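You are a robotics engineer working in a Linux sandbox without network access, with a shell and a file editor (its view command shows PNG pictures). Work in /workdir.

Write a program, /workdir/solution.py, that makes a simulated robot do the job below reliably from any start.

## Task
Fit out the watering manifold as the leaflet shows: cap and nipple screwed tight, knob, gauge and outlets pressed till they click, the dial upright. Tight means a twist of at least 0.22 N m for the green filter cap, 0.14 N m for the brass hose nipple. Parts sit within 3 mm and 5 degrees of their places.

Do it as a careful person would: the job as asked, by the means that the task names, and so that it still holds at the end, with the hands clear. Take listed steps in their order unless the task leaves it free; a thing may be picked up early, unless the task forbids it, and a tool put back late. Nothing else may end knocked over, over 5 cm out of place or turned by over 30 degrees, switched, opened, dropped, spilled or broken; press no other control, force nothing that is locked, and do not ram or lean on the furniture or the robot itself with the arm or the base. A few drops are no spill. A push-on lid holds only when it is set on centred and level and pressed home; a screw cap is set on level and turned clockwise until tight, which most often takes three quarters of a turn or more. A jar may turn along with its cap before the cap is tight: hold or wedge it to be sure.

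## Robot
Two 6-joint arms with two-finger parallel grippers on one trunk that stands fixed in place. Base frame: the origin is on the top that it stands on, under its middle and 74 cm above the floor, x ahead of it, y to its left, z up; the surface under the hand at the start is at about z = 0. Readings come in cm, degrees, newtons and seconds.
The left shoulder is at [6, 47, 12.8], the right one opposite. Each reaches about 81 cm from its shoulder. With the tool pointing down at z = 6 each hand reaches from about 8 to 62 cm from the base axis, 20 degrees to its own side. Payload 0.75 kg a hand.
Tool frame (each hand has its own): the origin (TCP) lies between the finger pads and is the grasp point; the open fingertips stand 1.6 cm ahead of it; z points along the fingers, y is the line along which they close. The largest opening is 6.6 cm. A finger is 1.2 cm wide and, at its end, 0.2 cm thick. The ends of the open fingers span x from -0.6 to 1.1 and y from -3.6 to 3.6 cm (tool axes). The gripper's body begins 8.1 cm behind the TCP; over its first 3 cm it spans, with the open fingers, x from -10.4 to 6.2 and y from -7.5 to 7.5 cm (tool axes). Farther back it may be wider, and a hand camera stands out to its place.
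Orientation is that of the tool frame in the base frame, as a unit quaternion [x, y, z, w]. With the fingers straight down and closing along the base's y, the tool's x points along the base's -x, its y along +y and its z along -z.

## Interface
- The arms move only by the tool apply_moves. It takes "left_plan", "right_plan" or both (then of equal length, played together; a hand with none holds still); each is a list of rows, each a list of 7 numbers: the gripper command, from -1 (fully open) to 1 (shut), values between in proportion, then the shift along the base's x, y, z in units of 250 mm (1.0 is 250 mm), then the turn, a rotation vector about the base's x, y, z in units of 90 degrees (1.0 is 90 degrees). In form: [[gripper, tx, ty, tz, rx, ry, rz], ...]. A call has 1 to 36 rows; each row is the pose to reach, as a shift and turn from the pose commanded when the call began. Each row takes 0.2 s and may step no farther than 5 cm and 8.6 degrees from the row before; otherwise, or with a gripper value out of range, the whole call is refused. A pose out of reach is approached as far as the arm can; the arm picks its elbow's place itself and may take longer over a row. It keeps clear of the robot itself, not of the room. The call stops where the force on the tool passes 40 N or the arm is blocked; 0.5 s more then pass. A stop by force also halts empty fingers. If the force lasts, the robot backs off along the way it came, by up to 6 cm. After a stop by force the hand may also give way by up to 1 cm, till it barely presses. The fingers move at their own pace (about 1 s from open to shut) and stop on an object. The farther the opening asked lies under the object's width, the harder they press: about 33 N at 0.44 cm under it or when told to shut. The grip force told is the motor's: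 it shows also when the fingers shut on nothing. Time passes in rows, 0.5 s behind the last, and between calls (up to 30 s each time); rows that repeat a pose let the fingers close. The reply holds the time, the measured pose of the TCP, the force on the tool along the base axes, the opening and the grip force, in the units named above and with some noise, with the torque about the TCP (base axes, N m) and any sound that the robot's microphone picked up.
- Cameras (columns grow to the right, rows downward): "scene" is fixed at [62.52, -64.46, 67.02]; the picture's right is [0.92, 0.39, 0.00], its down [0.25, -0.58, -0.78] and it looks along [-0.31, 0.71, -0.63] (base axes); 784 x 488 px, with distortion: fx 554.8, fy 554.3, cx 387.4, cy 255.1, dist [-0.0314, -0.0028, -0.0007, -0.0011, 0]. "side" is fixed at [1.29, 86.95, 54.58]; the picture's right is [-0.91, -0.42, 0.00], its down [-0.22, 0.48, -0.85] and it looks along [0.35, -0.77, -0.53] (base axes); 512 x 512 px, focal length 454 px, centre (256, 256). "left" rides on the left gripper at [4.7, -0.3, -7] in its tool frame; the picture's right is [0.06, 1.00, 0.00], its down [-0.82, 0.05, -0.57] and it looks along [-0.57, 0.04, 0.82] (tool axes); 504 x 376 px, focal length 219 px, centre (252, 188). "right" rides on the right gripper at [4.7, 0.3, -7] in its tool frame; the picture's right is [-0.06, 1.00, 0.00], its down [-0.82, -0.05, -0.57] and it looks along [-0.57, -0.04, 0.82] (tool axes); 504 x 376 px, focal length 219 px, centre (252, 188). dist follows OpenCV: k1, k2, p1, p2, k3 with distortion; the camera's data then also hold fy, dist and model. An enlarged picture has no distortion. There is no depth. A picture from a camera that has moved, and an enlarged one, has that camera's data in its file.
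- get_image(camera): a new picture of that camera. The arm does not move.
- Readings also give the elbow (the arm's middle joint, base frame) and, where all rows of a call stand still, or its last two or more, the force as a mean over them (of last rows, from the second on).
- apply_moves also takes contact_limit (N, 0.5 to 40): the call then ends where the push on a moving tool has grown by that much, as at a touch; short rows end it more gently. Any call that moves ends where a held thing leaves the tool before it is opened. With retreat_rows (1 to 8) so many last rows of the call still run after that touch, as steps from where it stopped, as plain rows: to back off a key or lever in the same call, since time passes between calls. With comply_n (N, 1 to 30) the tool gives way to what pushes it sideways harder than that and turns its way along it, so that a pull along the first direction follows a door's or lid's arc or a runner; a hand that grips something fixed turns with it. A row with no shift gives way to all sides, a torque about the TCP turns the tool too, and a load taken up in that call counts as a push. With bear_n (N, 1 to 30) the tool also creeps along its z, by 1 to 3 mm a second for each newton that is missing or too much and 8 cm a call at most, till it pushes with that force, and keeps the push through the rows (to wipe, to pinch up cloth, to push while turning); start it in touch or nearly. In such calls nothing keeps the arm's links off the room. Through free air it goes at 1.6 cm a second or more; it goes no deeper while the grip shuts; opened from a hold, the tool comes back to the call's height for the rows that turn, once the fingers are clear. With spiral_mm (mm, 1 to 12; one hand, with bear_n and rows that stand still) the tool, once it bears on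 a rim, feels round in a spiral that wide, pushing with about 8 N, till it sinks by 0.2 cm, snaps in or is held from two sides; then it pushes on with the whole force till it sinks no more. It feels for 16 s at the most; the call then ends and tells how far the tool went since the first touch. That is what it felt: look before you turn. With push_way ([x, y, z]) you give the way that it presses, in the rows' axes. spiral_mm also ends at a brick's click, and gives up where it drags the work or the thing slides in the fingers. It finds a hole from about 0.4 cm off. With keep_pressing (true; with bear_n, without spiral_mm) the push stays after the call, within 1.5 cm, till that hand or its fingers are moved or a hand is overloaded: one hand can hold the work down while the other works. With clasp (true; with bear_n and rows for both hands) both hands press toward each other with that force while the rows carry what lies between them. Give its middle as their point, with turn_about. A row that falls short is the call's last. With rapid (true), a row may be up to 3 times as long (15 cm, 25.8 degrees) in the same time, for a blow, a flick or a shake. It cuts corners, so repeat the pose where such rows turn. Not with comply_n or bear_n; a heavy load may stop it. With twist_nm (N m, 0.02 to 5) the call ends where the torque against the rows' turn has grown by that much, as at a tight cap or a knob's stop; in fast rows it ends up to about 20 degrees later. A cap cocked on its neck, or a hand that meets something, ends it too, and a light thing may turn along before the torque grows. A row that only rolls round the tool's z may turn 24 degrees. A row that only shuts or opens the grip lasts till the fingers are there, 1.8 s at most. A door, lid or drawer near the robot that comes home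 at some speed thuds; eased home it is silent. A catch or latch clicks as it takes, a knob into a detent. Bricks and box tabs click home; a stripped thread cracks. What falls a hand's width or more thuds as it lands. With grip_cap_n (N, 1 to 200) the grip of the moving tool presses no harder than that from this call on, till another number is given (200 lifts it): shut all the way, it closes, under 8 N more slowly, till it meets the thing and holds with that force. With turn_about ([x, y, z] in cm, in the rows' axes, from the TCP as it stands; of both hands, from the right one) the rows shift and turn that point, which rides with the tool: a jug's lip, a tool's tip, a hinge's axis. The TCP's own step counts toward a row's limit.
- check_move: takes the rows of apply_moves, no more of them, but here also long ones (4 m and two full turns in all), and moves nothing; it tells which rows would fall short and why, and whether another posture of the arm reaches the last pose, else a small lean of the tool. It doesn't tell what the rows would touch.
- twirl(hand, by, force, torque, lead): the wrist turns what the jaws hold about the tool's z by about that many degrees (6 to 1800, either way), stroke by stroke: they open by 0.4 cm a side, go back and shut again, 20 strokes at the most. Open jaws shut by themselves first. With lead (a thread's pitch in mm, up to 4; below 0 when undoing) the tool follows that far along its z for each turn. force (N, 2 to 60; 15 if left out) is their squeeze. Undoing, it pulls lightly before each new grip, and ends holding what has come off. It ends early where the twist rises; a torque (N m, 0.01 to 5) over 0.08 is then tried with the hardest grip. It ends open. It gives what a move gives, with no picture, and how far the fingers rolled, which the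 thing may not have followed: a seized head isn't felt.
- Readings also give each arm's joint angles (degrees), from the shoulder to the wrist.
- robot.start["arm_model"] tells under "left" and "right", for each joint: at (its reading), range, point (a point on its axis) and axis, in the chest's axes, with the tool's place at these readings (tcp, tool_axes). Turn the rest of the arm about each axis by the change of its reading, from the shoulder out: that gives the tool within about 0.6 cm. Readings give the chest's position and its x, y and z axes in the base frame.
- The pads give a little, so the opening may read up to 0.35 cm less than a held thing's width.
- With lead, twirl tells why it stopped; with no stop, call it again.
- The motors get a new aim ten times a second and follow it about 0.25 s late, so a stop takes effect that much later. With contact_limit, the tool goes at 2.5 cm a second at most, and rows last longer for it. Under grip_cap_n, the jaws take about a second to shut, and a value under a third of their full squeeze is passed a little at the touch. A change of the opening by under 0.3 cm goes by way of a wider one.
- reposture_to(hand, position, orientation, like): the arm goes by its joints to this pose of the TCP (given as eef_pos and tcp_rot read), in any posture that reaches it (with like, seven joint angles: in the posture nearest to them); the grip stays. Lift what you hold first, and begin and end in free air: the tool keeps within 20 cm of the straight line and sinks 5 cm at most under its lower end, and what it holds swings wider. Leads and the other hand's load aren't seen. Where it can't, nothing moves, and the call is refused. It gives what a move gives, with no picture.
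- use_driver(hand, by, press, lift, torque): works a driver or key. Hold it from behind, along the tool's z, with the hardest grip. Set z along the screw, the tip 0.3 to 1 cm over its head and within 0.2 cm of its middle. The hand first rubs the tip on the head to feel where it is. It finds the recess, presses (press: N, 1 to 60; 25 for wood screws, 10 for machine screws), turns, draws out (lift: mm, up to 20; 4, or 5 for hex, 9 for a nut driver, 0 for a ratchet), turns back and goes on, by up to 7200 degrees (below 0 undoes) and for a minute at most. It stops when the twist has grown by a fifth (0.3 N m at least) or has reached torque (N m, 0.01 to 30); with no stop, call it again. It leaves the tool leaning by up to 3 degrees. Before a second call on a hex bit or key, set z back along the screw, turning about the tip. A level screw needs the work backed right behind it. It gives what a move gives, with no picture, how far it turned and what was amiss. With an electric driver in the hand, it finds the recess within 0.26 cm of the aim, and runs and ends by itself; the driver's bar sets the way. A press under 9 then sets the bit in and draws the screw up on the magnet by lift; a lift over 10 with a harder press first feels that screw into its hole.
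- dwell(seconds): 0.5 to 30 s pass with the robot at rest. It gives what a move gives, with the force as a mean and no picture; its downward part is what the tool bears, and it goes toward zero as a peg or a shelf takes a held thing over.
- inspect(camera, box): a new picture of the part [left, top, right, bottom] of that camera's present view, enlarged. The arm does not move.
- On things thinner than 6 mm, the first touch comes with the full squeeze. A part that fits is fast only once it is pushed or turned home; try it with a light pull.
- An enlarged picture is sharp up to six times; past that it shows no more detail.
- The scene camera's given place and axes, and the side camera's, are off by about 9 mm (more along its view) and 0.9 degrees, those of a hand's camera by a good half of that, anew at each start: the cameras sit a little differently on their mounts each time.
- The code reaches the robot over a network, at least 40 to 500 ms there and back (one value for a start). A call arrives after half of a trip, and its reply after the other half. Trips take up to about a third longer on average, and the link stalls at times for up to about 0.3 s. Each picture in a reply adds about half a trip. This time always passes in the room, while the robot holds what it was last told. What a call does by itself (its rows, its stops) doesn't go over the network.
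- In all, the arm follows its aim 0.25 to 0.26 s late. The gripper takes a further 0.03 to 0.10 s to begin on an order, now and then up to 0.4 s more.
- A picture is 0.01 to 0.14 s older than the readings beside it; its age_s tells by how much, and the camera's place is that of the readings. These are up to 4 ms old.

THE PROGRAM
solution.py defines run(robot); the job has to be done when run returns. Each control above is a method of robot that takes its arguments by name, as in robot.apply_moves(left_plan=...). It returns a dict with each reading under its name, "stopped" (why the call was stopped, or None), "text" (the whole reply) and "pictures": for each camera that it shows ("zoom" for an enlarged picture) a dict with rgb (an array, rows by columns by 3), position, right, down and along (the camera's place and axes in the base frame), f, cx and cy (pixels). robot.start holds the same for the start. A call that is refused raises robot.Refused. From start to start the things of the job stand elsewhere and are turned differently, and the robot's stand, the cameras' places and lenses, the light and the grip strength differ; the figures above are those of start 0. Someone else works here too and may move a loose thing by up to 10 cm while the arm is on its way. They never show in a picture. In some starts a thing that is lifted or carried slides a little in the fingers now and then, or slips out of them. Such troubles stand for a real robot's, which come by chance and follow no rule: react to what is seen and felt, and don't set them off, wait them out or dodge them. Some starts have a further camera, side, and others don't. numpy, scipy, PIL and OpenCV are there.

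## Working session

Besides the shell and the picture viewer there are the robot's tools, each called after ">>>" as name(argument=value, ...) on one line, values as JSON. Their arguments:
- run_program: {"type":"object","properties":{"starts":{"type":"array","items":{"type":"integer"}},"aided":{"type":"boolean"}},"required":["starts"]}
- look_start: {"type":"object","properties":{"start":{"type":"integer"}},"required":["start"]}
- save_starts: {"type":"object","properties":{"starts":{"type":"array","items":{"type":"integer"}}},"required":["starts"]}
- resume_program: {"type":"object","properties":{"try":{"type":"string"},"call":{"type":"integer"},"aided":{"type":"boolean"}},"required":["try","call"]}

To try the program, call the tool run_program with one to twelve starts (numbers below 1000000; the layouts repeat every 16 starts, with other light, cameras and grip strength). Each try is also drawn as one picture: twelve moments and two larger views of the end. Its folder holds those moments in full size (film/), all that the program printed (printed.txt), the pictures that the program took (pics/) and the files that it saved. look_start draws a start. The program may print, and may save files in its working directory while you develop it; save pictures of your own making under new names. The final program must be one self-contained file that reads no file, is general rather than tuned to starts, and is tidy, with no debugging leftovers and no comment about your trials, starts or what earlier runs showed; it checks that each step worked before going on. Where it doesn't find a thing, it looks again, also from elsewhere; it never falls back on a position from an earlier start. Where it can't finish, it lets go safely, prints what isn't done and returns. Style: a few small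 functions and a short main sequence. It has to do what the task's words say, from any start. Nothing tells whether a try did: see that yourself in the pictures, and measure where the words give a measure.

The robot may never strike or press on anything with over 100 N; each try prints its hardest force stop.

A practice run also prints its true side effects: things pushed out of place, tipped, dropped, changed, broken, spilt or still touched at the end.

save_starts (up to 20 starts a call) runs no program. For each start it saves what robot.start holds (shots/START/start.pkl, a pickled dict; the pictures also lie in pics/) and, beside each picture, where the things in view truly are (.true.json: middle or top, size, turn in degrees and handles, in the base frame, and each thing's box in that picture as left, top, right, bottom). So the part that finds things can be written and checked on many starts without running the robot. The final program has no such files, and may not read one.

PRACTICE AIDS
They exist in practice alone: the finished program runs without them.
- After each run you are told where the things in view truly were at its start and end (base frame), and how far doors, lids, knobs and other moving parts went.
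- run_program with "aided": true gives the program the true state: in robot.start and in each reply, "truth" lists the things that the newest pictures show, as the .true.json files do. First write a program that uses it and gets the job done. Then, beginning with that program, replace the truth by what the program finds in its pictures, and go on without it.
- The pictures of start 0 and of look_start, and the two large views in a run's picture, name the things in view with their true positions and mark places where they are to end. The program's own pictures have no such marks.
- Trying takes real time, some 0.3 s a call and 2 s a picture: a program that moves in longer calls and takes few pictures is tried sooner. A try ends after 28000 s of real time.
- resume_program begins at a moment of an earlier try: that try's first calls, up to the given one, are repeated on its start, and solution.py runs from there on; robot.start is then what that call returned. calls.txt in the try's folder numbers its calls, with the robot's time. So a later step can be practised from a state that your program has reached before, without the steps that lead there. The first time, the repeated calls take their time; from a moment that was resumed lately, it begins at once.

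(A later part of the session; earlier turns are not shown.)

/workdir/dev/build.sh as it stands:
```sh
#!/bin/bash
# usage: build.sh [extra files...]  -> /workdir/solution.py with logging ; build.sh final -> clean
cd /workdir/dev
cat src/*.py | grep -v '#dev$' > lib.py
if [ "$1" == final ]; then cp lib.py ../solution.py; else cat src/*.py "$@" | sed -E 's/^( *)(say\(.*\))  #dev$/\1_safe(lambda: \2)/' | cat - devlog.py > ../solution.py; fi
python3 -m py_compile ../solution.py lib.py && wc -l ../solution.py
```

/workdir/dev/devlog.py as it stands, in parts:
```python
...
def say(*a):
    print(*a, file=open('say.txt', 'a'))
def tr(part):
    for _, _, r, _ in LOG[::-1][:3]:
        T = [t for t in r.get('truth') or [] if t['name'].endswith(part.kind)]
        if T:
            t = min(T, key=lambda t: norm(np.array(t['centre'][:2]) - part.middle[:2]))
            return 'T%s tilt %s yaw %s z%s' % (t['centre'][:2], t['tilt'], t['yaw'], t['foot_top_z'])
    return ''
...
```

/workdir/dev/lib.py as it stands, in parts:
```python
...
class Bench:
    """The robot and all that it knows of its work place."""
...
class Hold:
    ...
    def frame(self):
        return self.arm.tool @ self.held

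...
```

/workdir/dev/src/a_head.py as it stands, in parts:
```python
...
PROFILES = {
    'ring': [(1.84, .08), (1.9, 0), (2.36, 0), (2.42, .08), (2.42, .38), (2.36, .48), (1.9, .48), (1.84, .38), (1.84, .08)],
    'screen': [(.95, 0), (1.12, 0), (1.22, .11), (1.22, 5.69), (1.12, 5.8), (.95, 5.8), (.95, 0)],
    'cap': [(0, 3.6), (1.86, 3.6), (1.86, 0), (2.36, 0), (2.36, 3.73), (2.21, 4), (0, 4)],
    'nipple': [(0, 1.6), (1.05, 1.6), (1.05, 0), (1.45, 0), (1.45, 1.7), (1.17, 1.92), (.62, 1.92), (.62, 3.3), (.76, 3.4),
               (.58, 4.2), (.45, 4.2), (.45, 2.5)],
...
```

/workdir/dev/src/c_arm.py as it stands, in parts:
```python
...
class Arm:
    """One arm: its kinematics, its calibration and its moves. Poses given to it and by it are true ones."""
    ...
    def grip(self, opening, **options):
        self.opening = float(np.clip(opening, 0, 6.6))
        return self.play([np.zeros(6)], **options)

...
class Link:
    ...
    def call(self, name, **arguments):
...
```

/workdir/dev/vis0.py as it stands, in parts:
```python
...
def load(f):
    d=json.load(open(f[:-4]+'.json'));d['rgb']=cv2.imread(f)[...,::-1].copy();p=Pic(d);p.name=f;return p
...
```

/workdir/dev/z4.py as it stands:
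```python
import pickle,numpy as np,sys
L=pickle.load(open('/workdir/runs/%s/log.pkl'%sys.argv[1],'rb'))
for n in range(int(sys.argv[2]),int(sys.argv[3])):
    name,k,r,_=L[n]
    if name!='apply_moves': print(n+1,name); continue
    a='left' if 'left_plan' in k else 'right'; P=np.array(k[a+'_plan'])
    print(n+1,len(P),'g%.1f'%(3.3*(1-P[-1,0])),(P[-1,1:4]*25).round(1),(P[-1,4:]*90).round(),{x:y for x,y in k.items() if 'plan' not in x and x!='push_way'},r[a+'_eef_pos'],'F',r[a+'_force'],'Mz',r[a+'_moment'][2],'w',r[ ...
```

```bash
cd /workdir; for s in 86 87; do grep "==\|TROUBLE\|FAULT\|HEARD\|press\|release\|seated\|study\|STOP\|plan" runs/028_start$s/say.txt | cut -c1-150; echo; done
```

```text
== knob call 35 t 61.0 cpu 19
 study knob left share 0.75 [26.94 32.74 -0.02] axis [-0.02  0.01  1.  ] T[25.8, 33.4] tilt 0 yaw 6.0 z[0.0, 3.3] call 78
  press 8 -0.18 1 T[36.5, 11.2] tilt 1 yaw -25.0 z[4.2, 7.6]
  release [1.3, 1.8]
  seated? share 0.73 [ 0.02 -0.01  0.01] T[36.5, 11.2] tilt 0 yaw -25.0 z[4.2, 7.5]
== gauge call 100 t 168.6 cpu 50
 study gauge left share 0.80 [50.38  3.01 -0.13] axis [ 0.   -0.02  1.  ] T[49.9, 4.2] tilt 0 yaw -129.0 z[0.0, 3.9] call 104
FAULT turned gauge T[36.5, -0.6] tilt 0 yaw -86.0 z[4.2, 8.1]
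  release [1.3]
  seated? share 0.95 [ 0.02 -0.01 -0.  ] T[36.5, -0.6] tilt 0 yaw -85.0 z[4.2, 8.1]
TROUBLE the dial was not upright call 129
== gauge call 131 t 217.8 cpu 59
 study gauge right share 0.93 [36.74 -1.42  4.22] axis [ 0.   -0.01  1.  ] T[36.5, -0.6] tilt 0 yaw -85.0 z[4.2, 8.1] call 136
   HEARD pop
  press 8 -0.00 3 T[36.5, -0.6] tilt 1 yaw -90.0 z[4.2, 8.2]
  release [1.3, 1.8]
  seated? share 0.94 [ 0.01 -0.   -0.1 ] T[36.5, -0.6] tilt 0 yaw -90.0 z[4.2, 8.1]
== plug call 164 t 277.6 cpu 70
 study plug right share 0.36 [49.34 -8.96  4.03] axis [0.22 0.92 0.31] T[45.2, -13.0] tilt 90 yaw 163.0 z[-0.3, 1.9] call 169
 study plug right share 0.88 [ 17.59 -18.1    0.19] axis [0.   0.01 1.  ] T[17.6, -17.7] tilt 0 yaw -30.0 z[0.0, 3.0] call 213
FAULT false pop
  release [1.3, 1.8]
  seated? share 0.95 [-0.   -0.01  0.13] T[39.5, -9.4] tilt 0 yaw -31.0 z[4.2, 7.2]
== plug call 241 t 426.2 cpu 118
 study plug right share 0.97 [ 39.66 -10.14   4.24] axis [-0.01 -0.02  1.  ] T[39.5, -9.4] tilt 0 yaw -31.0 z[4.2, 7.2] call 245
  press 6 0.15 4 T[39.5, -9.4] tilt 0 yaw -31.0 z[4.2, 7.2]
  press 10 0.15 4 T[39.5, -9.4] tilt 0 yaw -31.0 z[4.2, 7.2]
  release [1.3, 1.8]
  seated? share 0.97 [-0.12  0.03  0.18] T[39.5, -9.4] tilt 0 yaw -31.0 z[4.2, 7.2]
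== gauge call 259 t 456.2 cpu 123
 study gauge left share 0.92 [36.92 -1.41  4.15] axis [-0.01 -0.    1.  ] T[36.5, -0.6] tilt 0 yaw -90.0 z[4.2, 8.1] call 264
  press 6 0.04 4 T[36.5, -0.6] tilt 0 yaw -90.0 z[4.2, 8.1]
  press 10 0.04 4 T[36.5, -0.6] tilt 0 yaw -90.0 z[4.2, 8.1]
  release [1.3, 1.8]
  seated? share 0.97 [ 0.01  0.05 -0.  ] T[36.5, -0.6] tilt 0 yaw -90.0 z[4.2, 8.1]
== knob call 281 t 503.7 cpu 133
 study knob left share 0.75 [36.94 10.38  4.26] axis [ 0.04 -0.03  1.  ] T[36.5, 11.2] tilt 0 yaw -25.0 z[4.2, 7.5] call 286
  press 6 -0.03 4 T[36.5, 11.2] tilt 0 yaw -25.0 z[4.2, 7.5]
  press 10 -0.03 4 T[36.5, 11.2] tilt 0 yaw -25.0 z[4.2, 7.5]
  release [1.3, 1.8]
  seated? share 0.71 [-0.04 -0.02  0.06] T[36.5, 11.2] tilt 0 yaw -25.0 z[4.2, 7.5]
== dripper call 299 t 537.6 cpu 141
 study dripper right share 0.85 [ 42.22 -26.1   -0.02] axis [ 0.01 -0.01  1.  ] T[42.3, -25.3] tilt 0 yaw -26.0 z[0.0, 4.1] call 304
  press 8 -0.08 5 T[33.5, -5.2] tilt 0 yaw 2.0 z[4.2, 8.3]
   HEARD pop
FAULT pulled dripper T[33.5, -5.2] tilt 0 yaw 0.0 z[4.3, 8.4]
  release [1.3, 1.8]
  seated? share 0.89 [0.02 0.   0.17] T[33.5, -5.2] tilt 0 yaw 0.0 z[4.3, 8.4]
== dripper call 341 t 600.8 cpu 151
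 study dripper right share 0.85 [33.73 -5.9   4.39] axis [ 0. -0.  1.] T[33.5, -5.2] tilt 0 yaw 0.0 z[4.3, 8.4] call 345
  press 6 0.14 6 T[33.5, -5.2] tilt 0 yaw 0.0 z[4.2, 8.3]
  release [1.3, 1.8]
  seated? share 0.88 [-0.01  0.01  0.11] T[33.5, -5.2] tilt 0 yaw -1.0 z[4.2, 8.3]
== dripper call 357 t 630.2 cpu 159
 study dripper right share 0.84 [27.85 -2.19  0.07] axis [-0.01  0.    1.  ] T[27.5, -1.6] tilt 0 yaw -176.0 z[0.0, 4.1] call 361
  press 8 -0.03 7 T[33.5, -9.4] tilt 0 yaw -102.0 z[4.2, 8.3]
  release [1.3, 1.8]
  seated? share 0.88 [-0.03  0.02  0.11] T[33.5, -9.4] tilt 0 yaw -102.0 z[4.2, 8.3]
== mister call 386 t 678.8 cpu 168
 study mister right share 0.79 [ 36.18 -37.5    0.67] axis [ 0.01 -0.    1.  ] T[36.4, -36.7] tilt 0 yaw -93.0 z[0.6, 7.7] call 390
  press 8 -0.07 8 T[39.5, -5.2] tilt 0 yaw -96.0 z[4.2, 11.3]
   HEARD pop
FAULT pulled mister T[39.4, -5.2] tilt 1 yaw -97.0 z[4.4, 11.5]
  release [1.3, 1.8]
  seated? share 0.85 [0.01 0.01 0.23] T[39.5, -5.2] tilt 0 yaw -97.0 z[4.3, 11.4]
== mister call 421 t 729.1 cpu 176
 study mister right share 0.90 [39.69 -6.05  4.43] axis [0.01 0.   1.  ] T[39.5, -5.2] tilt 0 yaw -97.0 z[4.3, 11.4] call 425
  press 6 -0.04 9 T[39.5, -5.2] tilt 0 yaw -97.0 z[4.2, 11.3]
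  release [1.3, 1.8]
  seated? share 0.86 [0.03 0.   0.02] T[39.5, -5.2] tilt 0 yaw -97.0 z[4.2, 11.3]

== knob call 35 t 69.3 cpu 18
 study knob left share 0.72 [41.1  18.76  0.05] axis [ 0.02 -0.03  1.  ] T[41.0, 19.2] tilt 0 yaw -109.0 z[0.0, 3.3] call 78
  press 8 -0.01 1 T[36.5, 11.2] tilt 1 yaw -79.0 z[4.2, 7.6]
  release [1.3, 1.8]
  seated? share 0.67 [ 0.06  0.01 -0.03] T[36.5, 11.2] tilt 0 yaw -79.0 z[4.2, 7.5]
== gauge call 101 t 196.2 cpu 49
 study dripper right share 0.88 [34.53  0.27  0.77] axis [-0.01  0.    1.  ] T[34.4, 0.7] tilt 0 yaw -88.0 z[0.8, 4.9] call 106
 plan direct inf relay 6.6 121
  release [1.3, 1.8]
 study gauge left share 0.94 [47.95 34.21  0.09] axis [0.04 0.03 1.  ] T[47.9, 34.8] tilt 0 yaw 157.0 z[0.0, 3.9] call 125
  press 8 0.06 2 T[36.5, -0.6] tilt 0 yaw -90.0 z[4.2, 8.1]
FAULT turned gauge T[36.5, -0.6] tilt 0 yaw -86.0 z[4.2, 8.1]
  release [1.3, 1.8]
  seated? share 0.98 [0.03 0.01 0.01] T[36.5, -0.6] tilt 0 yaw -84.0 z[4.2, 8.1]
TROUBLE the dial was not upright call 161
== gauge call 163 t 340.4 cpu 72
 study gauge right share 0.94 [36.58 -1.11  4.13] axis [-0.01  0.01  1.  ] T[36.5, -0.6] tilt 0 yaw -84.0 z[4.2, 8.1] call 168
   HEARD pop
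  release [1.3, 1.8]
  seated? share 0.94 [-0.01  0.03  0.02] T[36.5, -0.6] tilt 0 yaw -90.0 z[4.2, 8.1]
== plug call 195 t 399.0 cpu 81
 study plug right share 0.93 [27.29 -7.5  -0.1 ] axis [ 0.01 -0.    1.  ] T[27.3, -7.2] tilt 0 yaw 98.0 z[0.0, 3.0] call 199
FAULT false pop
  release [1.3, 1.8]
  seated? share 0.99 [0.03 0.02 0.09] T[39.5, -9.4] tilt 0 yaw 97.0 z[4.2, 7.2]
== plug call 221 t 445.4 cpu 89
 study plug right share 0.97 [ 39.46 -10.01   4.2 ] axis [-0.01  0.02  1.  ] T[39.5, -9.4] tilt 0 yaw 97.0 z[4.2, 7.2] call 225
  press 6 0.14 4 T[39.5, -9.4] tilt 0 yaw 98.0 z[4.2, 7.2]
  press 10 0.14 4 T[39.5, -9.4] tilt 0 yaw 99.0 z[4.2, 7.2]
  release [1.3, 1.8]
  seated? share 0.98 [-0.01  0.02  0.12] T[39.5, -9.4] tilt 0 yaw 100.0 z[4.2, 7.2]
== gauge call 238 t 478.5 cpu 94
 study gauge left share 0.93 [36.64 -1.03  4.12] axis [-0.01 -0.03  1.  ] T[36.5, -0.6] tilt 0 yaw -90.0 z[4.2, 8.1] call 243
  press 6 -0.02 4 T[36.5, -0.6] tilt 0 yaw -90.0 z[4.2, 8.1]
  press 10 -0.02 4 T[36.5, -0.6] tilt 0 yaw -90.0 z[4.2, 8.1]
  release [1.3, 1.8]
  seated? share 0.98 [ 0.02 -0.02 -0.  ] T[36.5, -0.6] tilt 0 yaw -90.0 z[4.2, 8.1]
== knob call 258 t 523.1 cpu 103
 study knob left share 0.71 [36.47 10.7   4.25] axis [ 0.04 -0.01  1.  ] T[36.5, 11.2] tilt 0 yaw -79.0 z[4.2, 7.5] call 262
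  press 6 0.07 4 T[36.5, 11.2] tilt 0 yaw -79.0 z[4.2, 7.5]
  press 10 0.07 4 T[36.5, 11.2] tilt 0 yaw -79.0 z[4.2, 7.5]
  release [1.3, 1.8]
  seated? share 0.72 [ 0.15  0.05 -0.02] T[36.5, 11.2] tilt 0 yaw -79.0 z[4.2, 7.5]
== dripper call 274 t 557.9 cpu 111
 study dripper left share 0.88 [25.26  1.58 -0.1 ] axis [ 0.01 -0.01  1.  ] T[25.2, 2.0] tilt 0 yaw -158.0 z[0.0, 4.1] call 278
  press 8 -0.06 5 T[33.5, -5.2] tilt 0 yaw -128.0 z[4.2, 8.3]
   HEARD pop
FAULT pulled dripper T[33.5, -5.2] tilt 0 yaw -128.0 z[4.3, 8.4]
  release [1.3, 1.8]
  seated? share 0.88 [0.01 0.01 0.16] T[33.5, -5.2] tilt 0 yaw -127.0 z[4.3, 8.4]
== dripper call 311 t 626.1 cpu 121
 study dripper right share 0.87 [33.49 -5.67  4.24] axis [-0.    0.01  1.  ] T[33.5, -5.2] tilt 0 yaw -127.0 z[4.3, 8.4] call 315
  press 6 0.03 6 T[33.5, -5.2] tilt 0 yaw -127.0 z[4.2, 8.3]
  release [1.3, 1.8]
  seated? share 0.88 [0.03 0.05 0.03] T[33.5, -5.2] tilt 0 yaw -127.0 z[4.2, 8.3]
== dripper call 327 t 659.0 cpu 127
 study dripper right share 0.89 [17.89 -3.88 -0.17] axis [ 0.01 -0.    1.  ] T[17.8, -3.8] tilt 0 yaw -87.0 z[0.0, 4.1] call 331
  press 8 -0.02 7 T[33.5, -9.4] tilt 1 yaw -13.0 z[4.2, 8.3]
  release [1.3, 1.8]
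  seated? share 0.86 [ 0.   -0.02  0.  ] T[33.5, -9.4] tilt 0 yaw -13.0 z[4.2, 8.3]
== mister call 355 t 713.6 cpu 137
 study mister right share 0.80 [ 36.87 -38.69   0.72] axis [0. 0. 1.] T[37.6, -38.2] tilt 0 yaw -95.0 z[0.6, 7.7] call 359
  press 8 -0.07 8 T[39.5, -5.2] tilt 0 yaw -97.0 z[4.2, 11.3]
   HEARD pop
FAULT pulled mister T[39.4, -5.3] tilt 1 yaw -99.0 z[4.3, 11.4]
  release [1.3, 1.8]
  seated? share 0.86 [-0.01  0.    0.21] T[39.5, -5.2] tilt 0 yaw -99.0 z[4.3, 11.4]
== mister call 389 t 773.1 cpu 146
 study mister right share 0.88 [39.39 -5.77  4.45] axis [-0.01  0.    1.  ] T[39.5, -5.2] tilt 0 yaw -99.0 z[4.3, 11.4] call 393
  press 6 -0.06 9 T[39.5, -5.2] tilt 1 yaw -100.0 z[4.2, 11.3]
  release [1.3, 1.8]
  seated? share 0.85 [ 0.02  0.02 -0.  ] T[39.5, -5.2] tilt 0 yaw -100.0 z[4.2, 11.3]
```

```bash
cd /workdir/dev; python3 - <<'E'
import pickle
L=pickle.load(open('/workdir/runs/028_start86/log.pkl','rb')); last=None
for n,(name,k,r,_) in enumerate(L):
    for t in r.get('truth') or []:
        if t['name'].endswith('plug') and t['centre'][0]>43:
            s=(t['centre'],t['tilt'])
            if s!=last: print(n+1,r.get('time_s'),s)
            last=s
E
python3 z4.py 028_start86 163 169
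cat > x8.py <<'E'

# dev only: parts are let fall in mid-carry on purpose, to exercise the recovery
CAP = 4500
_fallen, _B = Counter(), []
_init, _follow = Bench.__init__, Arm.follow
def _init2(self, robot):
    _init(self, robot); _B.append(self)
    rng = np.random.default_rng(int(abs(sum(robot.start['left_eef_pos']) * 1000)))
    self.to_drop = set(rng.choice(list(PROFILES), 5, replace=False)); self.rng = rng
    say('DROPS', self.to_drop)
Bench.__init__ = _init2
def _follow2(self, tools):
    b = _B[0]; h = b.hold
    if h and h.arm is self and h.part.kind in b.to_drop and not _fallen[h.part.kind] and len(tools) > 3:
        _fallen[h.part.kind] += 1
        _follow(self, tools[:int(b.rng.integers(1, len(tools)))])
        say('FAULT drop', h.part.kind, h.frame[:3, 3])
        self.grip(h.part.width + 1); self.link.call('dwell', seconds=1)
        r = dict(self.grip(0)); r['stopped'] = 'the held thing left the tool'
        say('FAULT fell to', tr(h.part))
        return r
    return _follow(self, tools)
Arm.follow = _follow2
E
./build.sh x8.py
```

```text
1 0.0 ([47.2, -6.8, 1.5], 0)
166 286.7 ([45.1, -13.4, 0.9], 76)
167 None ([45.2, -13.1, 0.8], 88)
168 291.2 ([45.2, -13.0, 0.8], 90)
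164 inspect
165 16 g5.8 [-8.9 50.  15.1] [ 5.  7. 65.] {} [28.89, 50.12, 27.55] F [6.0, 0.7, 2.8] Mz 0.0 w 5.76 0.0 
166 13 g6.6 [ 14.9  37.7 -17.4] [ 15. -28.  53.] {} [45.29, -11.42, 8.73] F [-6.3, -4.9, 0.3] Mz 0.1 w 6.61 0.0 
167 inspect
168 17 g6.6 [-1.9  6.1 -0.7] [ -4.   7. -87.] {} [43.44, -4.86, 8.16] F [2.6, 4.0, 2.2] Mz -0.1 w 6.61 0.0 
169 inspect
1751 ../solution.py
```

>>> run_program(starts=[81,84,88,92,94,95], aided=true)

```text
start 81: the program ran to its end; ended at 2602 s after 1084 calls; force stops 0; side effects: none; picture: runs/029_start81/film.png
truly, at the start (base frame, cm): yellow filter screen middle [18.5, 14.7, 2.9], turned -159.0 degrees; orange seal ring middle [49.7, 12.4, 0.3], turned 99.0 degrees; green filter cap middle [32.3, 19.3, 2.8], turned -173.0 degrees; brass hose nipple middle [23.9, 34.1, 2.1], turned 64.0 degrees; black tap knob middle [50.6, 5.2, 1.7], turned -145.0 degrees; pressure gauge middle [55.6, 30.6, 2.0], turned -37.0 degrees; white blanking plug middle [20.8, -10.0, 1.5], turned -124.0 degrees; white blanking plug middle [45.4, 6.4, 1.5], turned 133.0 degrees; red dripper middle [36.0, -8.4, 2.9], turned -32.0 degrees; red dripper middle [26.3, -18.3, 2.1], turned 23.0 degrees; red dripper middle [23.3, -5.4, 2.1], turned -4.0 degrees; blue mister middle [40.5, -32.0, 4.2], turned -89.0 degrees; blue mister middle [45.6, -26.3, 4.2], turned -89.0 degrees; blue mister middle [45.7, -31.9, 4.2], turned -89.0 degrees; outlet block middle [37.9, -29.2, 0.9], turned -89.0 degrees; fitting block middle [41.5, 34.5, 0.9], turned -90.0 degrees
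truly, at the end (base frame, cm): yellow filter screen middle [36.5, 10.4, 5.9], turned -82.0 degrees; orange seal ring middle [36.5, 10.4, 5.5], turned -141.0 degrees; green filter cap middle [36.5, 10.4, 7.7], turned -45.0 degrees; brass hose nipple middle [36.5, 21.2, 6.7], turned 64.0 degrees; black tap knob middle [36.5, 16.2, 5.9], turned 170.0 degrees; pressure gauge middle [36.5, 4.4, 6.2], turned -90.0 degrees; white blanking plug middle [39.5, -4.4, 5.7], turned -168.0 degrees; white blanking plug middle [33.5, -8.6, 5.7], turned -75.0 degrees; red dripper middle [36.5, -6.2, 1.8], turned 162.0 degrees; red dripper middle [33.5, -0.2, 6.3], turned 39.0 degrees; red dripper middle [33.5, -4.4, 6.3], turned -64.0 degrees; blue mister middle [40.5, -32.0, 4.2], turned -89.0 degrees; blue mister middle [45.6, -26.3, 4.2], turned -89.0 degrees; blue mister middle [45.7, -31.9, 4.2], turned -89.0 degrees; outlet block middle [37.9, -29.2, 0.9], turned -89.0 degrees; manifold leaflet middle [64.4, 4.0, 13.3], turned -90.0 degrees
t the tool
plug: the left arm was stopped: the held thing left the tool
dripper: the right arm was stopped: the held thing left the tool
dripper: no way was found to take a dripper
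dripper: no way was found to take a dripper
dripper: no way was found to take a dripper
dripper: no way was found to take a dripper
dripper: no way was found to take a dripper
dripper: no way was found to take a dripper
dripper: no way was found to take a dripper
dripper: no way was found to take a dripper
dripper: no way was found to take a dripper
dripper: no way was found to take a dripper
dripper: no way was found to take a dripper
dripper: no way was found to take a dripper
Traceback (most recent call last):
  File "solution.py", line 1651, in do_step
    if attempt(bench, *step):
       ~~~~~~~^^^^^^^^^^^^^^
  File "solution.py", line 1609, in attempt
    hold, direct = take(bench, part, seat)
                   ~~~~^^^^^^^^^^^^^^^^^^^
  File "solution.py", line 1583, in take
    grasp, direct = plan(bench, part, seat)
                    ~~~~^^^^^^^^^^^^^^^^^^^
  File "solution.py", line 1576, in plan
    raise Trouble(f'no way was found to take a {part.kind}')
<run_path>.Trouble: no way was found to take a dripper

During handling of the above exception, another exception occurred:

Traceback (most recent call last):
  File "solution.py", line 1743, in run
    _run(robot)
    ~~~~^^^^^^^
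  File "solution.py", line 1682, in run
    if not (step in FILTER_STEPS and step != undone[0]) and do_step(bench, step):
                                                            ~~~~~~~^^^^^^^^^^^^^
  File "solution.py", line 1657, in do_step
    let_go(bench)
    ~~~~~~^^^^^^^
  File "solution.py", line 1642, in let_go
    arm.sink(-np.clip(14 - arm.tool[2, 3], 0, 6), 1)
    ~~~~~~~~^^^^^^^^^^^^^^^^^^^^^^^^^^^^^^^^^^^^^^^^
  File "solution.py", line 486, in sink
    return self.play([np.r_[0, 0, 0, -depth * Z] * (k + 1) / count for k in range(count)], **options)
           ~~~~~~~~~^^^^^^^^^^^^^^^^^^^^^^^^^^^^^^^^^^^^^^^^^^^^^^^^^^^^^^^^^^^^^^^^^^^^^^^^^^^^^^^^^
  File "solution.py", line 451, in play
    return self.link.call('apply_moves', **{self.name + '_plan': rows}, **options)
           ~~~~~~~~~~~~~~^^^^^^^^^^^^^^^^^^^^^^^^^^^^^^^^^^^^^^^^^^^^^^^^^^^^^^^^^
  File "solution.py", line 1733, in _logged
    if r.get('time_s', 0) > CAP: raise SystemError('time cap')
                                 ^^^^^^^^^^^^^^^^^^^^^^^^^^^^^
SystemError: time cap

calls 1085 real 4105 cpu 757

start 84: the program ran to its end; ended at 2287 s after 1015 calls; force stops 0; side effects: none; picture: runs/029_start84/film.png
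truly, at the start (base frame, cm): yellow filter screen middle [60.7, 25.4, 2.9], turned 29.0 degrees; orange seal ring middle [12.9, 4.5, 0.3], turned 12.0 degrees; green filter cap middle [19.8, 19.8, 2.0], turned 113.0 degrees; brass hose nipple middle [18.2, 40.9, 2.1], turned 5.0 degrees; black tap knob middle [32.4, 12.1, 2.5], turned -33.0 degrees; pressure gauge middle [49.7, 4.0, 2.0], turned -41.0 degrees; white blanking plug middle [41.1, -39.7, 1.5], turned 123.0 degrees; white blanking plug middle [23.9, 4.3, 1.5], turned 65.0 degrees; red dripper middle [53.7, -34.4, 2.1], turned -22.0 degrees; red dripper middle [12.0, -28.2, 2.1], turned 166.0 degrees; red dripper middle [24.4, -1.5, 2.1], turned 25.0 degrees; blue mister middle [38.2, -28.2, 4.2], turned -116.0 degrees; blue mister middle [45.3, -25.5, 4.2], turned -116.0 degrees; blue mister middle [42.9, -30.5, 4.2], turned -116.0 degrees; outlet block middle [37.1, -24.6, 0.9], turned -116.0 degrees; fitting block middle [41.5, 34.5, 0.9], turned -90.0 degrees
truly, at the end (base frame, cm): orange seal ring middle [36.4, 10.4, 5.5], turned -20.0 degrees; green filter cap middle [36.5, 10.4, 7.7], turned 104.0 degrees; brass hose nipple middle [36.5, 21.2, 6.7], turned -8.0 degrees; black tap knob middle [36.5, 16.2, 5.9], turned 92.0 degrees; pressure gauge middle [36.5, 4.4, 6.2], turned -91.0 degrees; white blanking plug middle [33.5, -8.6, 5.7], turned -123.0 degrees; white blanking plug middle [39.5, -4.4, 5.7], turned 80.0 degrees; red dripper middle [33.5, -4.4, 6.3], turned 39.0 degrees; red dripper middle [33.5, -12.8, 6.3], turned -149.0 degrees; red dripper middle [33.5, -0.2, 6.3], turned 56.0 degrees; blue mister middle [39.5, -0.2, 7.8], turned -129.0 degrees; blue mister middle [39.5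, -12.8, 7.8], turned -58.0 degrees; blue mister middle [39.5, -8.6, 7.8], turned -116.0 degrees; eye nut middle [26.5, -46.5, 1.8], turned 0.0 degrees; eye nut middle [26.5, -53.5, 1.8], turned 0.0 degrees; dark slat middle [33.0, -50.5, 0.8], turned -92.0 degrees
ring: the left arm was stopped: the held thing left the tool
nipple: the left arm was stopped: the held thing left the tool
knob: the left arm was stopped: the held thing left the tool
gauge: the left arm was stopped: the held thing left the tool
plug: the right arm was stopped: the held thing left the tool
The manifold is fitted out.
calls 1016 real 3777 cpu 744

start 88: the program ran to its end; ended at 2601 s after 1167 calls; force stops 0; side effects: none; picture: runs/029_start88/film.png
truly, at the start (base frame, cm): yellow filter screen middle [14.7, 28.0, 2.9], turned 43.0 degrees; orange seal ring middle [40.5, 45.7, 0.3], turned 143.0 degrees; green filter cap middle [35.8, 40.3, 2.0], turned -126.0 degrees; brass hose nipple middle [31.7, -2.1, 2.9], turned 123.0 degrees; black tap knob middle [46.8, 16.5, 1.7], turned 129.0 degrees; pressure gauge middle [46.0, -4.0, 2.0], turned -5.0 degrees; white blanking plug middle [37.8, -23.2, 1.5], turned -174.0 degrees; white blanking plug middle [13.8, -10.6, 1.5], turned 106.0 degrees; red dripper middle [59.1, -35.3, 2.1], turned 68.0 degrees; red dripper middle [41.6, -18.8, 2.9], turned -67.0 degrees; red dripper middle [46.9, -23.4, 2.1], turned 40.0 degrees; blue mister middle [32.9, -35.9, 4.2], turned -82.0 degrees; blue mister middle [37.3, -29.6, 4.2], turned -82.0 degrees; blue mister middle [38.1, -35.1, 4.2], turned -82.0 degrees; outlet block middle [30.0, -33.4, 0.9], turned -82.0 degrees; fitting block middle [41.5, 29.5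, 0.9], turned -90.0 degrees
truly, at the end (base frame, cm): yellow filter screen middle [36.5, 5.4, 5.9], turned 29.0 degrees; orange seal ring middle [36.5, 5.5, 5.5], turned 117.0 degrees; green filter cap middle [36.5, 5.4, 7.7], turned -74.0 degrees; brass hose nipple middle [36.5, 16.2, 6.7], turned 90.0 degrees; black tap knob middle [36.5, 11.2, 5.9], turned 99.0 degrees; pressure gauge middle [36.5, -0.6, 6.2], turned -91.0 degrees; white blanking plug middle [39.5, -9.4, 5.7], turned -2.0 degrees; white blanking plug middle [33.5, -13.6, 5.7], turned 104.0 degrees; red dripper middle [33.5, -9.4, 6.3], turned 167.0 degrees; red dripper middle [36.3, -14.0, 1.8], turned -14.0 degrees; red dripper middle [33.5, -5.2, 6.3], turned 131.0 degrees; blue mister middle [32.2, -36.1, 4.2], turned -83.0 degrees; blue mister middle [48.3, -21.7, 0.8], turned -117.0 degrees; blue mister middle [39.5, -5.2, 7.8], turned -98.0 degrees; outlet block middle [29.3, -33.7, 0.9], turned -83.0 degrees; eye nut middle [26.5, -51.5, 1.8], turned 0.0 degrees
 was stopped: the held thing left the tool
nipple: the left arm was stopped: the held thing left the tool
gauge: the right arm was stopped: the held thing left the tool
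gauge: the gauge had been moved
dripper: the right arm was stopped: the held thing left the tool
dripper: no way was found to take a dripper
dripper: no way was found to take a dripper
dripper: no way was found to take a dripper
dripper: no way was found to take a dripper
dripper: no way was found to take a dripper
dripper: no way was found to take a dripper
dripper: no way was found to take a dripper
dripper: no way was found to take a dripper
dripper: no way was found to take a dripper
dripper: no way was found to take a dripper
dripper: no way was found to take a dripper
dripper: no way was found to take a dripper
dripper: no way was found to take a dripper
dripper: no way was found to take a dripper
dripper: no way was found to take a dripper
mister: the right arm was stopped: the held thing left the tool
Traceback (most recent call last):
  File "solution.py", line 1743, in run
    _run(robot)
    ~~~~^^^^^^^
  File "solution.py", line 1682, in run
    if not (step in FILTER_STEPS and step != undone[0]) and do_step(bench, step):
                                                            ~~~~~~~^^^^^^^^^^^^^
  File "solution.py", line 1651, in do_step
    if attempt(bench, *step):
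       ~~~~~~~^^^^^^^^^^^^^^
  File "solution.py", line 1609, in attempt
    hold, direct = take(bench, part, seat)
                   ~~~~^^^^^^^^^^^^^^^^^^^
  File "solution.py", line 1584, in take
    return pick(bench, part, grasp), direct
           ~~~~^^^^^^^^^^^^^^^^^^^^
  File "solution.py", line 1378, in pick
    arm.ease(shifted(tool, (over + 1.2) * Z), FINGERTIP)
    ~~~~~~~~^^^^^^^^^^^^^^^^^^^^^^^^^^^^^^^^^^^^^^^^^^^^
  File "solution.py", line 473, in ease
    self.demand(self.play([step - np.r_[0, 0, 0, np.cross(step[:3], tool[:3, :3] @ point)] for step in steps]))
                ~~~~~~~~~^^^^^^^^^^^^^^^^^^^^^^^^^^^^^^^^^^^^^^^^^^^^^^^^^^^^^^^^^^^^^^^^^^^^^^^^^^^^^^^^^^^^^
  File "solution.py", line 451, in play
    return self.link.call('apply_moves', **{self.name + '_plan': rows}, **options)
           ~~~~~~~~~~~~~~^^^^^^^^^^^^^^^^^^^^^^^^^^^^^^^^^^^^^^^^^^^^^^^^^^^^^^^^^
  File "solution.py", line 1733, in _logged
    if r.get('time_s', 0) > CAP: raise SystemError('time cap')
                                 ^^^^^^^^^^^^^^^^^^^^^^^^^^^^^
SystemError: time cap

calls 1168 real 4311 cpu 853

start 92: the program ran to its end; ended at 2012 s after 1010 calls; force stops 0; side effects: none; picture: runs/029_start92/film.png
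truly, at the start (base frame, cm): yellow filter screen middle [19.6, 26.1, 2.9], turned 42.0 degrees; orange seal ring middle [32.3, 49.9, 0.3], turned 10.0 degrees; green filter cap middle [16.3, 19.6, 2.0], turned -96.0 degrees; brass hose nipple middle [49.1, 34.4, 2.1], turned 136.0 degrees; black tap knob middle [23.1, 33.5, 1.7], turned 58.0 degrees; pressure gauge middle [43.1, 2.9, 2.0], turned 106.0 degrees; white blanking plug middle [44.6, -11.6, 1.5], turned -160.0 degrees; white blanking plug middle [10.4, -31.6, 1.5], turned -6.0 degrees; red dripper middle [25.3, -6.9, 2.1], turned 146.0 degrees; red dripper middle [40.6, -15.0, 2.1], turned -161.0 degrees; red dripper middle [41.6, -7.7, 2.1], turned -155.0 degrees; blue mister middle [35.3, -32.1, 4.2], turned -102.0 degrees; blue mister middle [41.6, -27.7, 4.2], turned -102.0 degrees; blue mister middle [40.4, -33.2, 4.2], turned -102.0 degrees; outlet block middle [33.4, -28.8, 0.9], turned -102.0 degrees; fitting block middle [36.5, 34.5, 0.9], turned -90.0 degrees
truly, at the end (base frame, cm): yellow filter screen middle [31.5, 10.3, 5.9], turned 39.0 degrees; orange seal ring middle [31.5, 10.4, 5.5], turned -52.0 degrees; green filter cap middle [31.5, 10.4, 7.7], turned -103.0 degrees; brass hose nipple middle [31.5, 21.2, 6.7], turned 144.0 degrees; black tap knob middle [31.5, 16.2, 5.9], turned -2.0 degrees; pressure gauge middle [31.5, 4.4, 6.2], turned -91.0 degrees; white blanking plug middle [34.5, -4.4, 5.7], turned -82.0 degrees; white blanking plug middle [28.5, -8.6, 5.7], turned -65.0 degrees; red dripper middle [28.5, -12.8, 6.3], turned -44.0 degrees; red dripper middle [28.5, -0.2, 6.3], turned -131.0 degrees; red dripper middle [28.5, -4.4, 6.3], turned -95.0 degrees; blue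 mister middle [34.5, -0.2, 7.8], turned -101.0 degrees; blue mister middle [34.5, -12.8, 7.8], turned -43.0 degrees; blue mister middle [34.5, -8.6, 7.8], turned -102.0 degrees; dark slat middle [33.2, -50.1, 0.8], turned -89.0 degrees; dark slat middle [28.0, -50.5, 0.8], turned -92.0 degrees
ring: the left arm was stopped: the held thing left the tool
nipple: the left arm was stopped: the held thing left the tool
plug: the right arm was stopped: the held thing left the tool
dripper: the right arm was stopped: the held thing left the tool
mister: the right arm was stopped: the held thing left the tool
The manifold is fitted out.
calls 1011 real 3353 cpu 612

start 94: the program ran to its end; ended at 2488 s after 1082 calls; force stops 0; side effects: none; picture: runs/029_start94/film.png
truly, at the start (base frame, cm): yellow filter screen middle [12.0, 35.4, 2.9], turned 19.0 degrees; orange seal ring middle [17.9, 2.9, 0.3], turned -7.0 degrees; green filter cap middle [21.5, 13.1, 2.0], turned -59.0 degrees; brass hose nipple middle [20.4, 22.9, 2.1], turned -62.0 degrees; black tap knob middle [50.5, 32.7, 1.7], turned 17.0 degrees; pressure gauge middle [44.0, 17.3, 2.0], turned 117.0 degrees; white blanking plug middle [19.3, -24.7, 1.5], turned -81.0 degrees; white blanking plug middle [19.9, -8.8, 1.5], turned 28.0 degrees; red dripper middle [42.9, -14.9, 2.1], turned 79.0 degrees; red dripper middle [9.9, -1.4, 2.1], turned -100.0 degrees; red dripper middle [24.3, -22.8, 2.1], turned -2.0 degrees; blue mister middle [42.4, -32.8, 4.2], turned -116.0 degrees; blue mister middle [49.5, -30.0, 4.2], turned -116.0 degrees; blue mister middle [47.1, -35.0, 4.2], turned -116.0 degrees; fitting block middle [36.5, 34.5, 0.9], turned -90.0 degrees; manifold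 leaflet middle [58.3, 7.3, 13.3], turned -91.0 degrees
truly, at the end (base frame, cm): yellow filter screen middle [24.6, 12.6, 1.2], turned -5.0 degrees; orange seal ring middle [31.5, 10.5, 5.5], turned -7.0 degrees; green filter cap middle [21.1, 13.1, 2.0], turned -55.0 degrees; brass hose nipple middle [31.5, 21.2, 6.7], turned -73.0 degrees; black tap knob middle [31.5, 16.2, 5.9], turned -107.0 degrees; pressure gauge middle [31.5, 4.4, 6.2], turned -90.0 degrees; white blanking plug middle [34.5, -4.4, 5.7], turned -97.0 degrees; white blanking plug middle [28.5, -8.6, 5.7], turned -111.0 degrees; red dripper middle [28.5, -4.4, 6.3], turned 153.0 degrees; red dripper middle [28.5, -12.8, 6.3], turned -162.0 degrees; red dripper middle [28.5, -0.2, 6.3], turned 27.0 degrees; blue mister middle [34.5, -0.2, 7.8], turned -118.0 degrees; blue mister middle [34.5, -12.8, 7.8], turned -60.0 degrees; blue mister middle [34.5, -8.6, 7.8], turned -119.0 degrees; dark slat middle [33.2, -50.1, 0.8], turned -89.0 degrees; dark slat middle [28.0, -50.5, 0.8], turned -92.0 degrees
screen: the left arm was stopped: the held thing left the tool
screen: no way was found to take a screen
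screen: no way was found to take a screen
screen: no way was found to take a screen
screen: no way was found to take a screen
screen: no way was found to take a screen
screen: no way was found to take a screen
screen: no way was found to take a screen
screen: no way was found to take a screen
screen: no way was found to take a screen
screen: no way was found to take a screen
screen: no way was found to take a screen
screen: no way was found to take a screen
screen: no way was found to take a screen
nipple: the left arm was stopped: the held thing left the tool
knob: the left arm was stopped: the held thing left the tool
gauge: the left arm was stopped: the held thing left the tool
gauge: the gauge had been moved
gauge: apply_moves was refused: row 1 steps farther than a row can; nothing moved
gauge: the dial could not be read
gauge: the dial could not be read
plug: the right arm was stopped: the held thing left the tool
Not done: screen, cap
calls 1082 real 4181 cpu 862

start 95: the program ran to its end; ended at 2612 s after 994 calls; force stops 0; side effects: none; picture: runs/029_start95/film.png
truly, at the start (base frame, cm): yellow filter screen middle [24.7, 15.3, 2.9], turned 164.0 degrees; orange seal ring middle [60.5, 43.3, 0.3], turned -162.0 degrees; green filter cap middle [49.8, 29.1, 2.0], turned -29.0 degrees; brass hose nipple middle [20.1, 39.1, 2.1], turned -92.0 degrees; black tap knob middle [32.2, 55.8, 1.7], turned -108.0 degrees; pressure gauge middle [47.1, 14.0, 2.0], turned 2.0 degrees; white blanking plug middle [27.2, -15.7, 1.5], turned -101.0 degrees; white blanking plug middle [12.2, -16.2, 1.5], turned -109.0 degrees; red dripper middle [23.9, 9.4, 2.1], turned 25.0 degrees; red dripper middle [41.9, -2.9, 2.9], turned 146.0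 degrees; red dripper middle [22.7, -2.0, 2.1], turned -59.0 degrees; blue mister middle [43.8, -19.7, 4.2], turned -90.0 degrees; blue mister middle [49.0, -14.1, 4.2], turned -90.0 degrees; blue mister middle [49.0, -19.7, 4.2], turned -90.0 degrees; outlet block middle [41.2, -16.9, 0.9], turned -90.0 degrees; fitting block middle [41.5, 44.5, 0.9], turned -90.0 degrees
truly, at the end (base frame, cm): yellow filter screen middle [36.5, 20.4, 5.9], turned 168.0 degrees; orange seal ring middle [36.4, 20.4, 5.5], turned 45.0 degrees; green filter cap middle [36.5, 20.4, 7.7], turned 115.0 degrees; brass hose nipple middle [36.5, 31.2, 6.7], turned -60.0 degrees; black tap knob middle [30.2, 56.7, 1.5], turned -116.0 degrees; pressure gauge middle [36.5, 14.4, 6.2], turned -91.0 degrees; white blanking plug middle [36.6, 4.7, 1.6], turned 90.0 degrees; white blanking plug middle [39.5, 5.6, 5.7], turned -3.0 degrees; red dripper middle [23.9, 9.4, 2.1], turned 25.0 degrees; red dripper middle [41.9, -2.9, 2.9], turned 146.0 degrees; red dripper middle [22.7, -2.0, 2.1], turned -59.0 degrees; blue mister middle [43.8, -19.7, 4.2], turned -90.0 degrees; blue mister middle [49.0, -14.1, 4.2], turned -90.0 degrees; blue mister middle [49.0, -19.7, 4.2], turned -90.0 degrees; fitting block middle [41.5, 44.5, 0.9], turned -90.0 degrees; eye nut middle [26.5, -43.5, 1.8], turned 0.0 degrees
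knob
knob: no way was found to take a knob
knob: no way was found to take a knob
knob: no way was found to take a knob
knob: no way was found to take a knob
knob: no way was found to take a knob
knob: no way was found to take a knob
knob: no way was found to take a knob
knob: no way was found to take a knob
knob: no way was found to take a knob
knob: no way was found to take a knob
knob: no way was found to take a knob
plug: the right arm was stopped: the held thing left the tool
plug: no plug was found
plug: no way was found to take a plug
plug: a plug lies out of reach
plug: a plug lies out of reach
Traceback (most recent call last):
  File "solution.py", line 1651, in do_step
    if attempt(bench, *step):
       ~~~~~~~^^^^^^^^^^^^^^
  File "solution.py", line 1605, in attempt
    part = find(bench, kind, seat)
  File "solution.py", line 1290, in find
    if study(bench, part):
       ~~~~~^^^^^^^^^^^^^
  File "solution.py", line 1256, in study
    (arm, *tools), pictures = viewpoints(bench, part), []
                              ~~~~~~~~~~^^^^^^^^^^^^^
  File "solution.py", line 1249, in viewpoints
    raise Trouble(f'a {part.kind} lies out of reach')
<run_path>.Trouble: a plug lies out of reach

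During handling of the above exception, another exception occurred:

Traceback (most recent call last):
  File "solution.py", line 1743, in run
    _run(robot)
    ~~~~^^^^^^^
  File "solution.py", line 1682, in run
    if not (step in FILTER_STEPS and step != undone[0]) and do_step(bench, step):
                                                            ~~~~~~~^^^^^^^^^^^^^
  File "solution.py", line 1657, in do_step
    let_go(bench)
    ~~~~~~^^^^^^^
  File "solution.py", line 1642, in let_go
    arm.sink(-np.clip(14 - arm.tool[2, 3], 0, 6), 1)
    ~~~~~~~~^^^^^^^^^^^^^^^^^^^^^^^^^^^^^^^^^^^^^^^^
  File "solution.py", line 486, in sink
    return self.play([np.r_[0, 0, 0, -depth * Z] * (k + 1) / count for k in range(count)], **options)
           ~~~~~~~~~^^^^^^^^^^^^^^^^^^^^^^^^^^^^^^^^^^^^^^^^^^^^^^^^^^^^^^^^^^^^^^^^^^^^^^^^^^^^^^^^^
  File "solution.py", line 451, in play
    return self.link.call('apply_moves', **{self.name + '_plan': rows}, **options)
           ~~~~~~~~~~~~~~^^^^^^^^^^^^^^^^^^^^^^^^^^^^^^^^^^^^^^^^^^^^^^^^^^^^^^^^^
  File "solution.py", line 1733, in _logged
    if r.get('time_s', 0) > CAP: raise SystemError('time cap')
                                 ^^^^^^^^^^^^^^^^^^^^^^^^^^^^^
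SystemError: time cap

calls 995 real 4161 cpu 932
```

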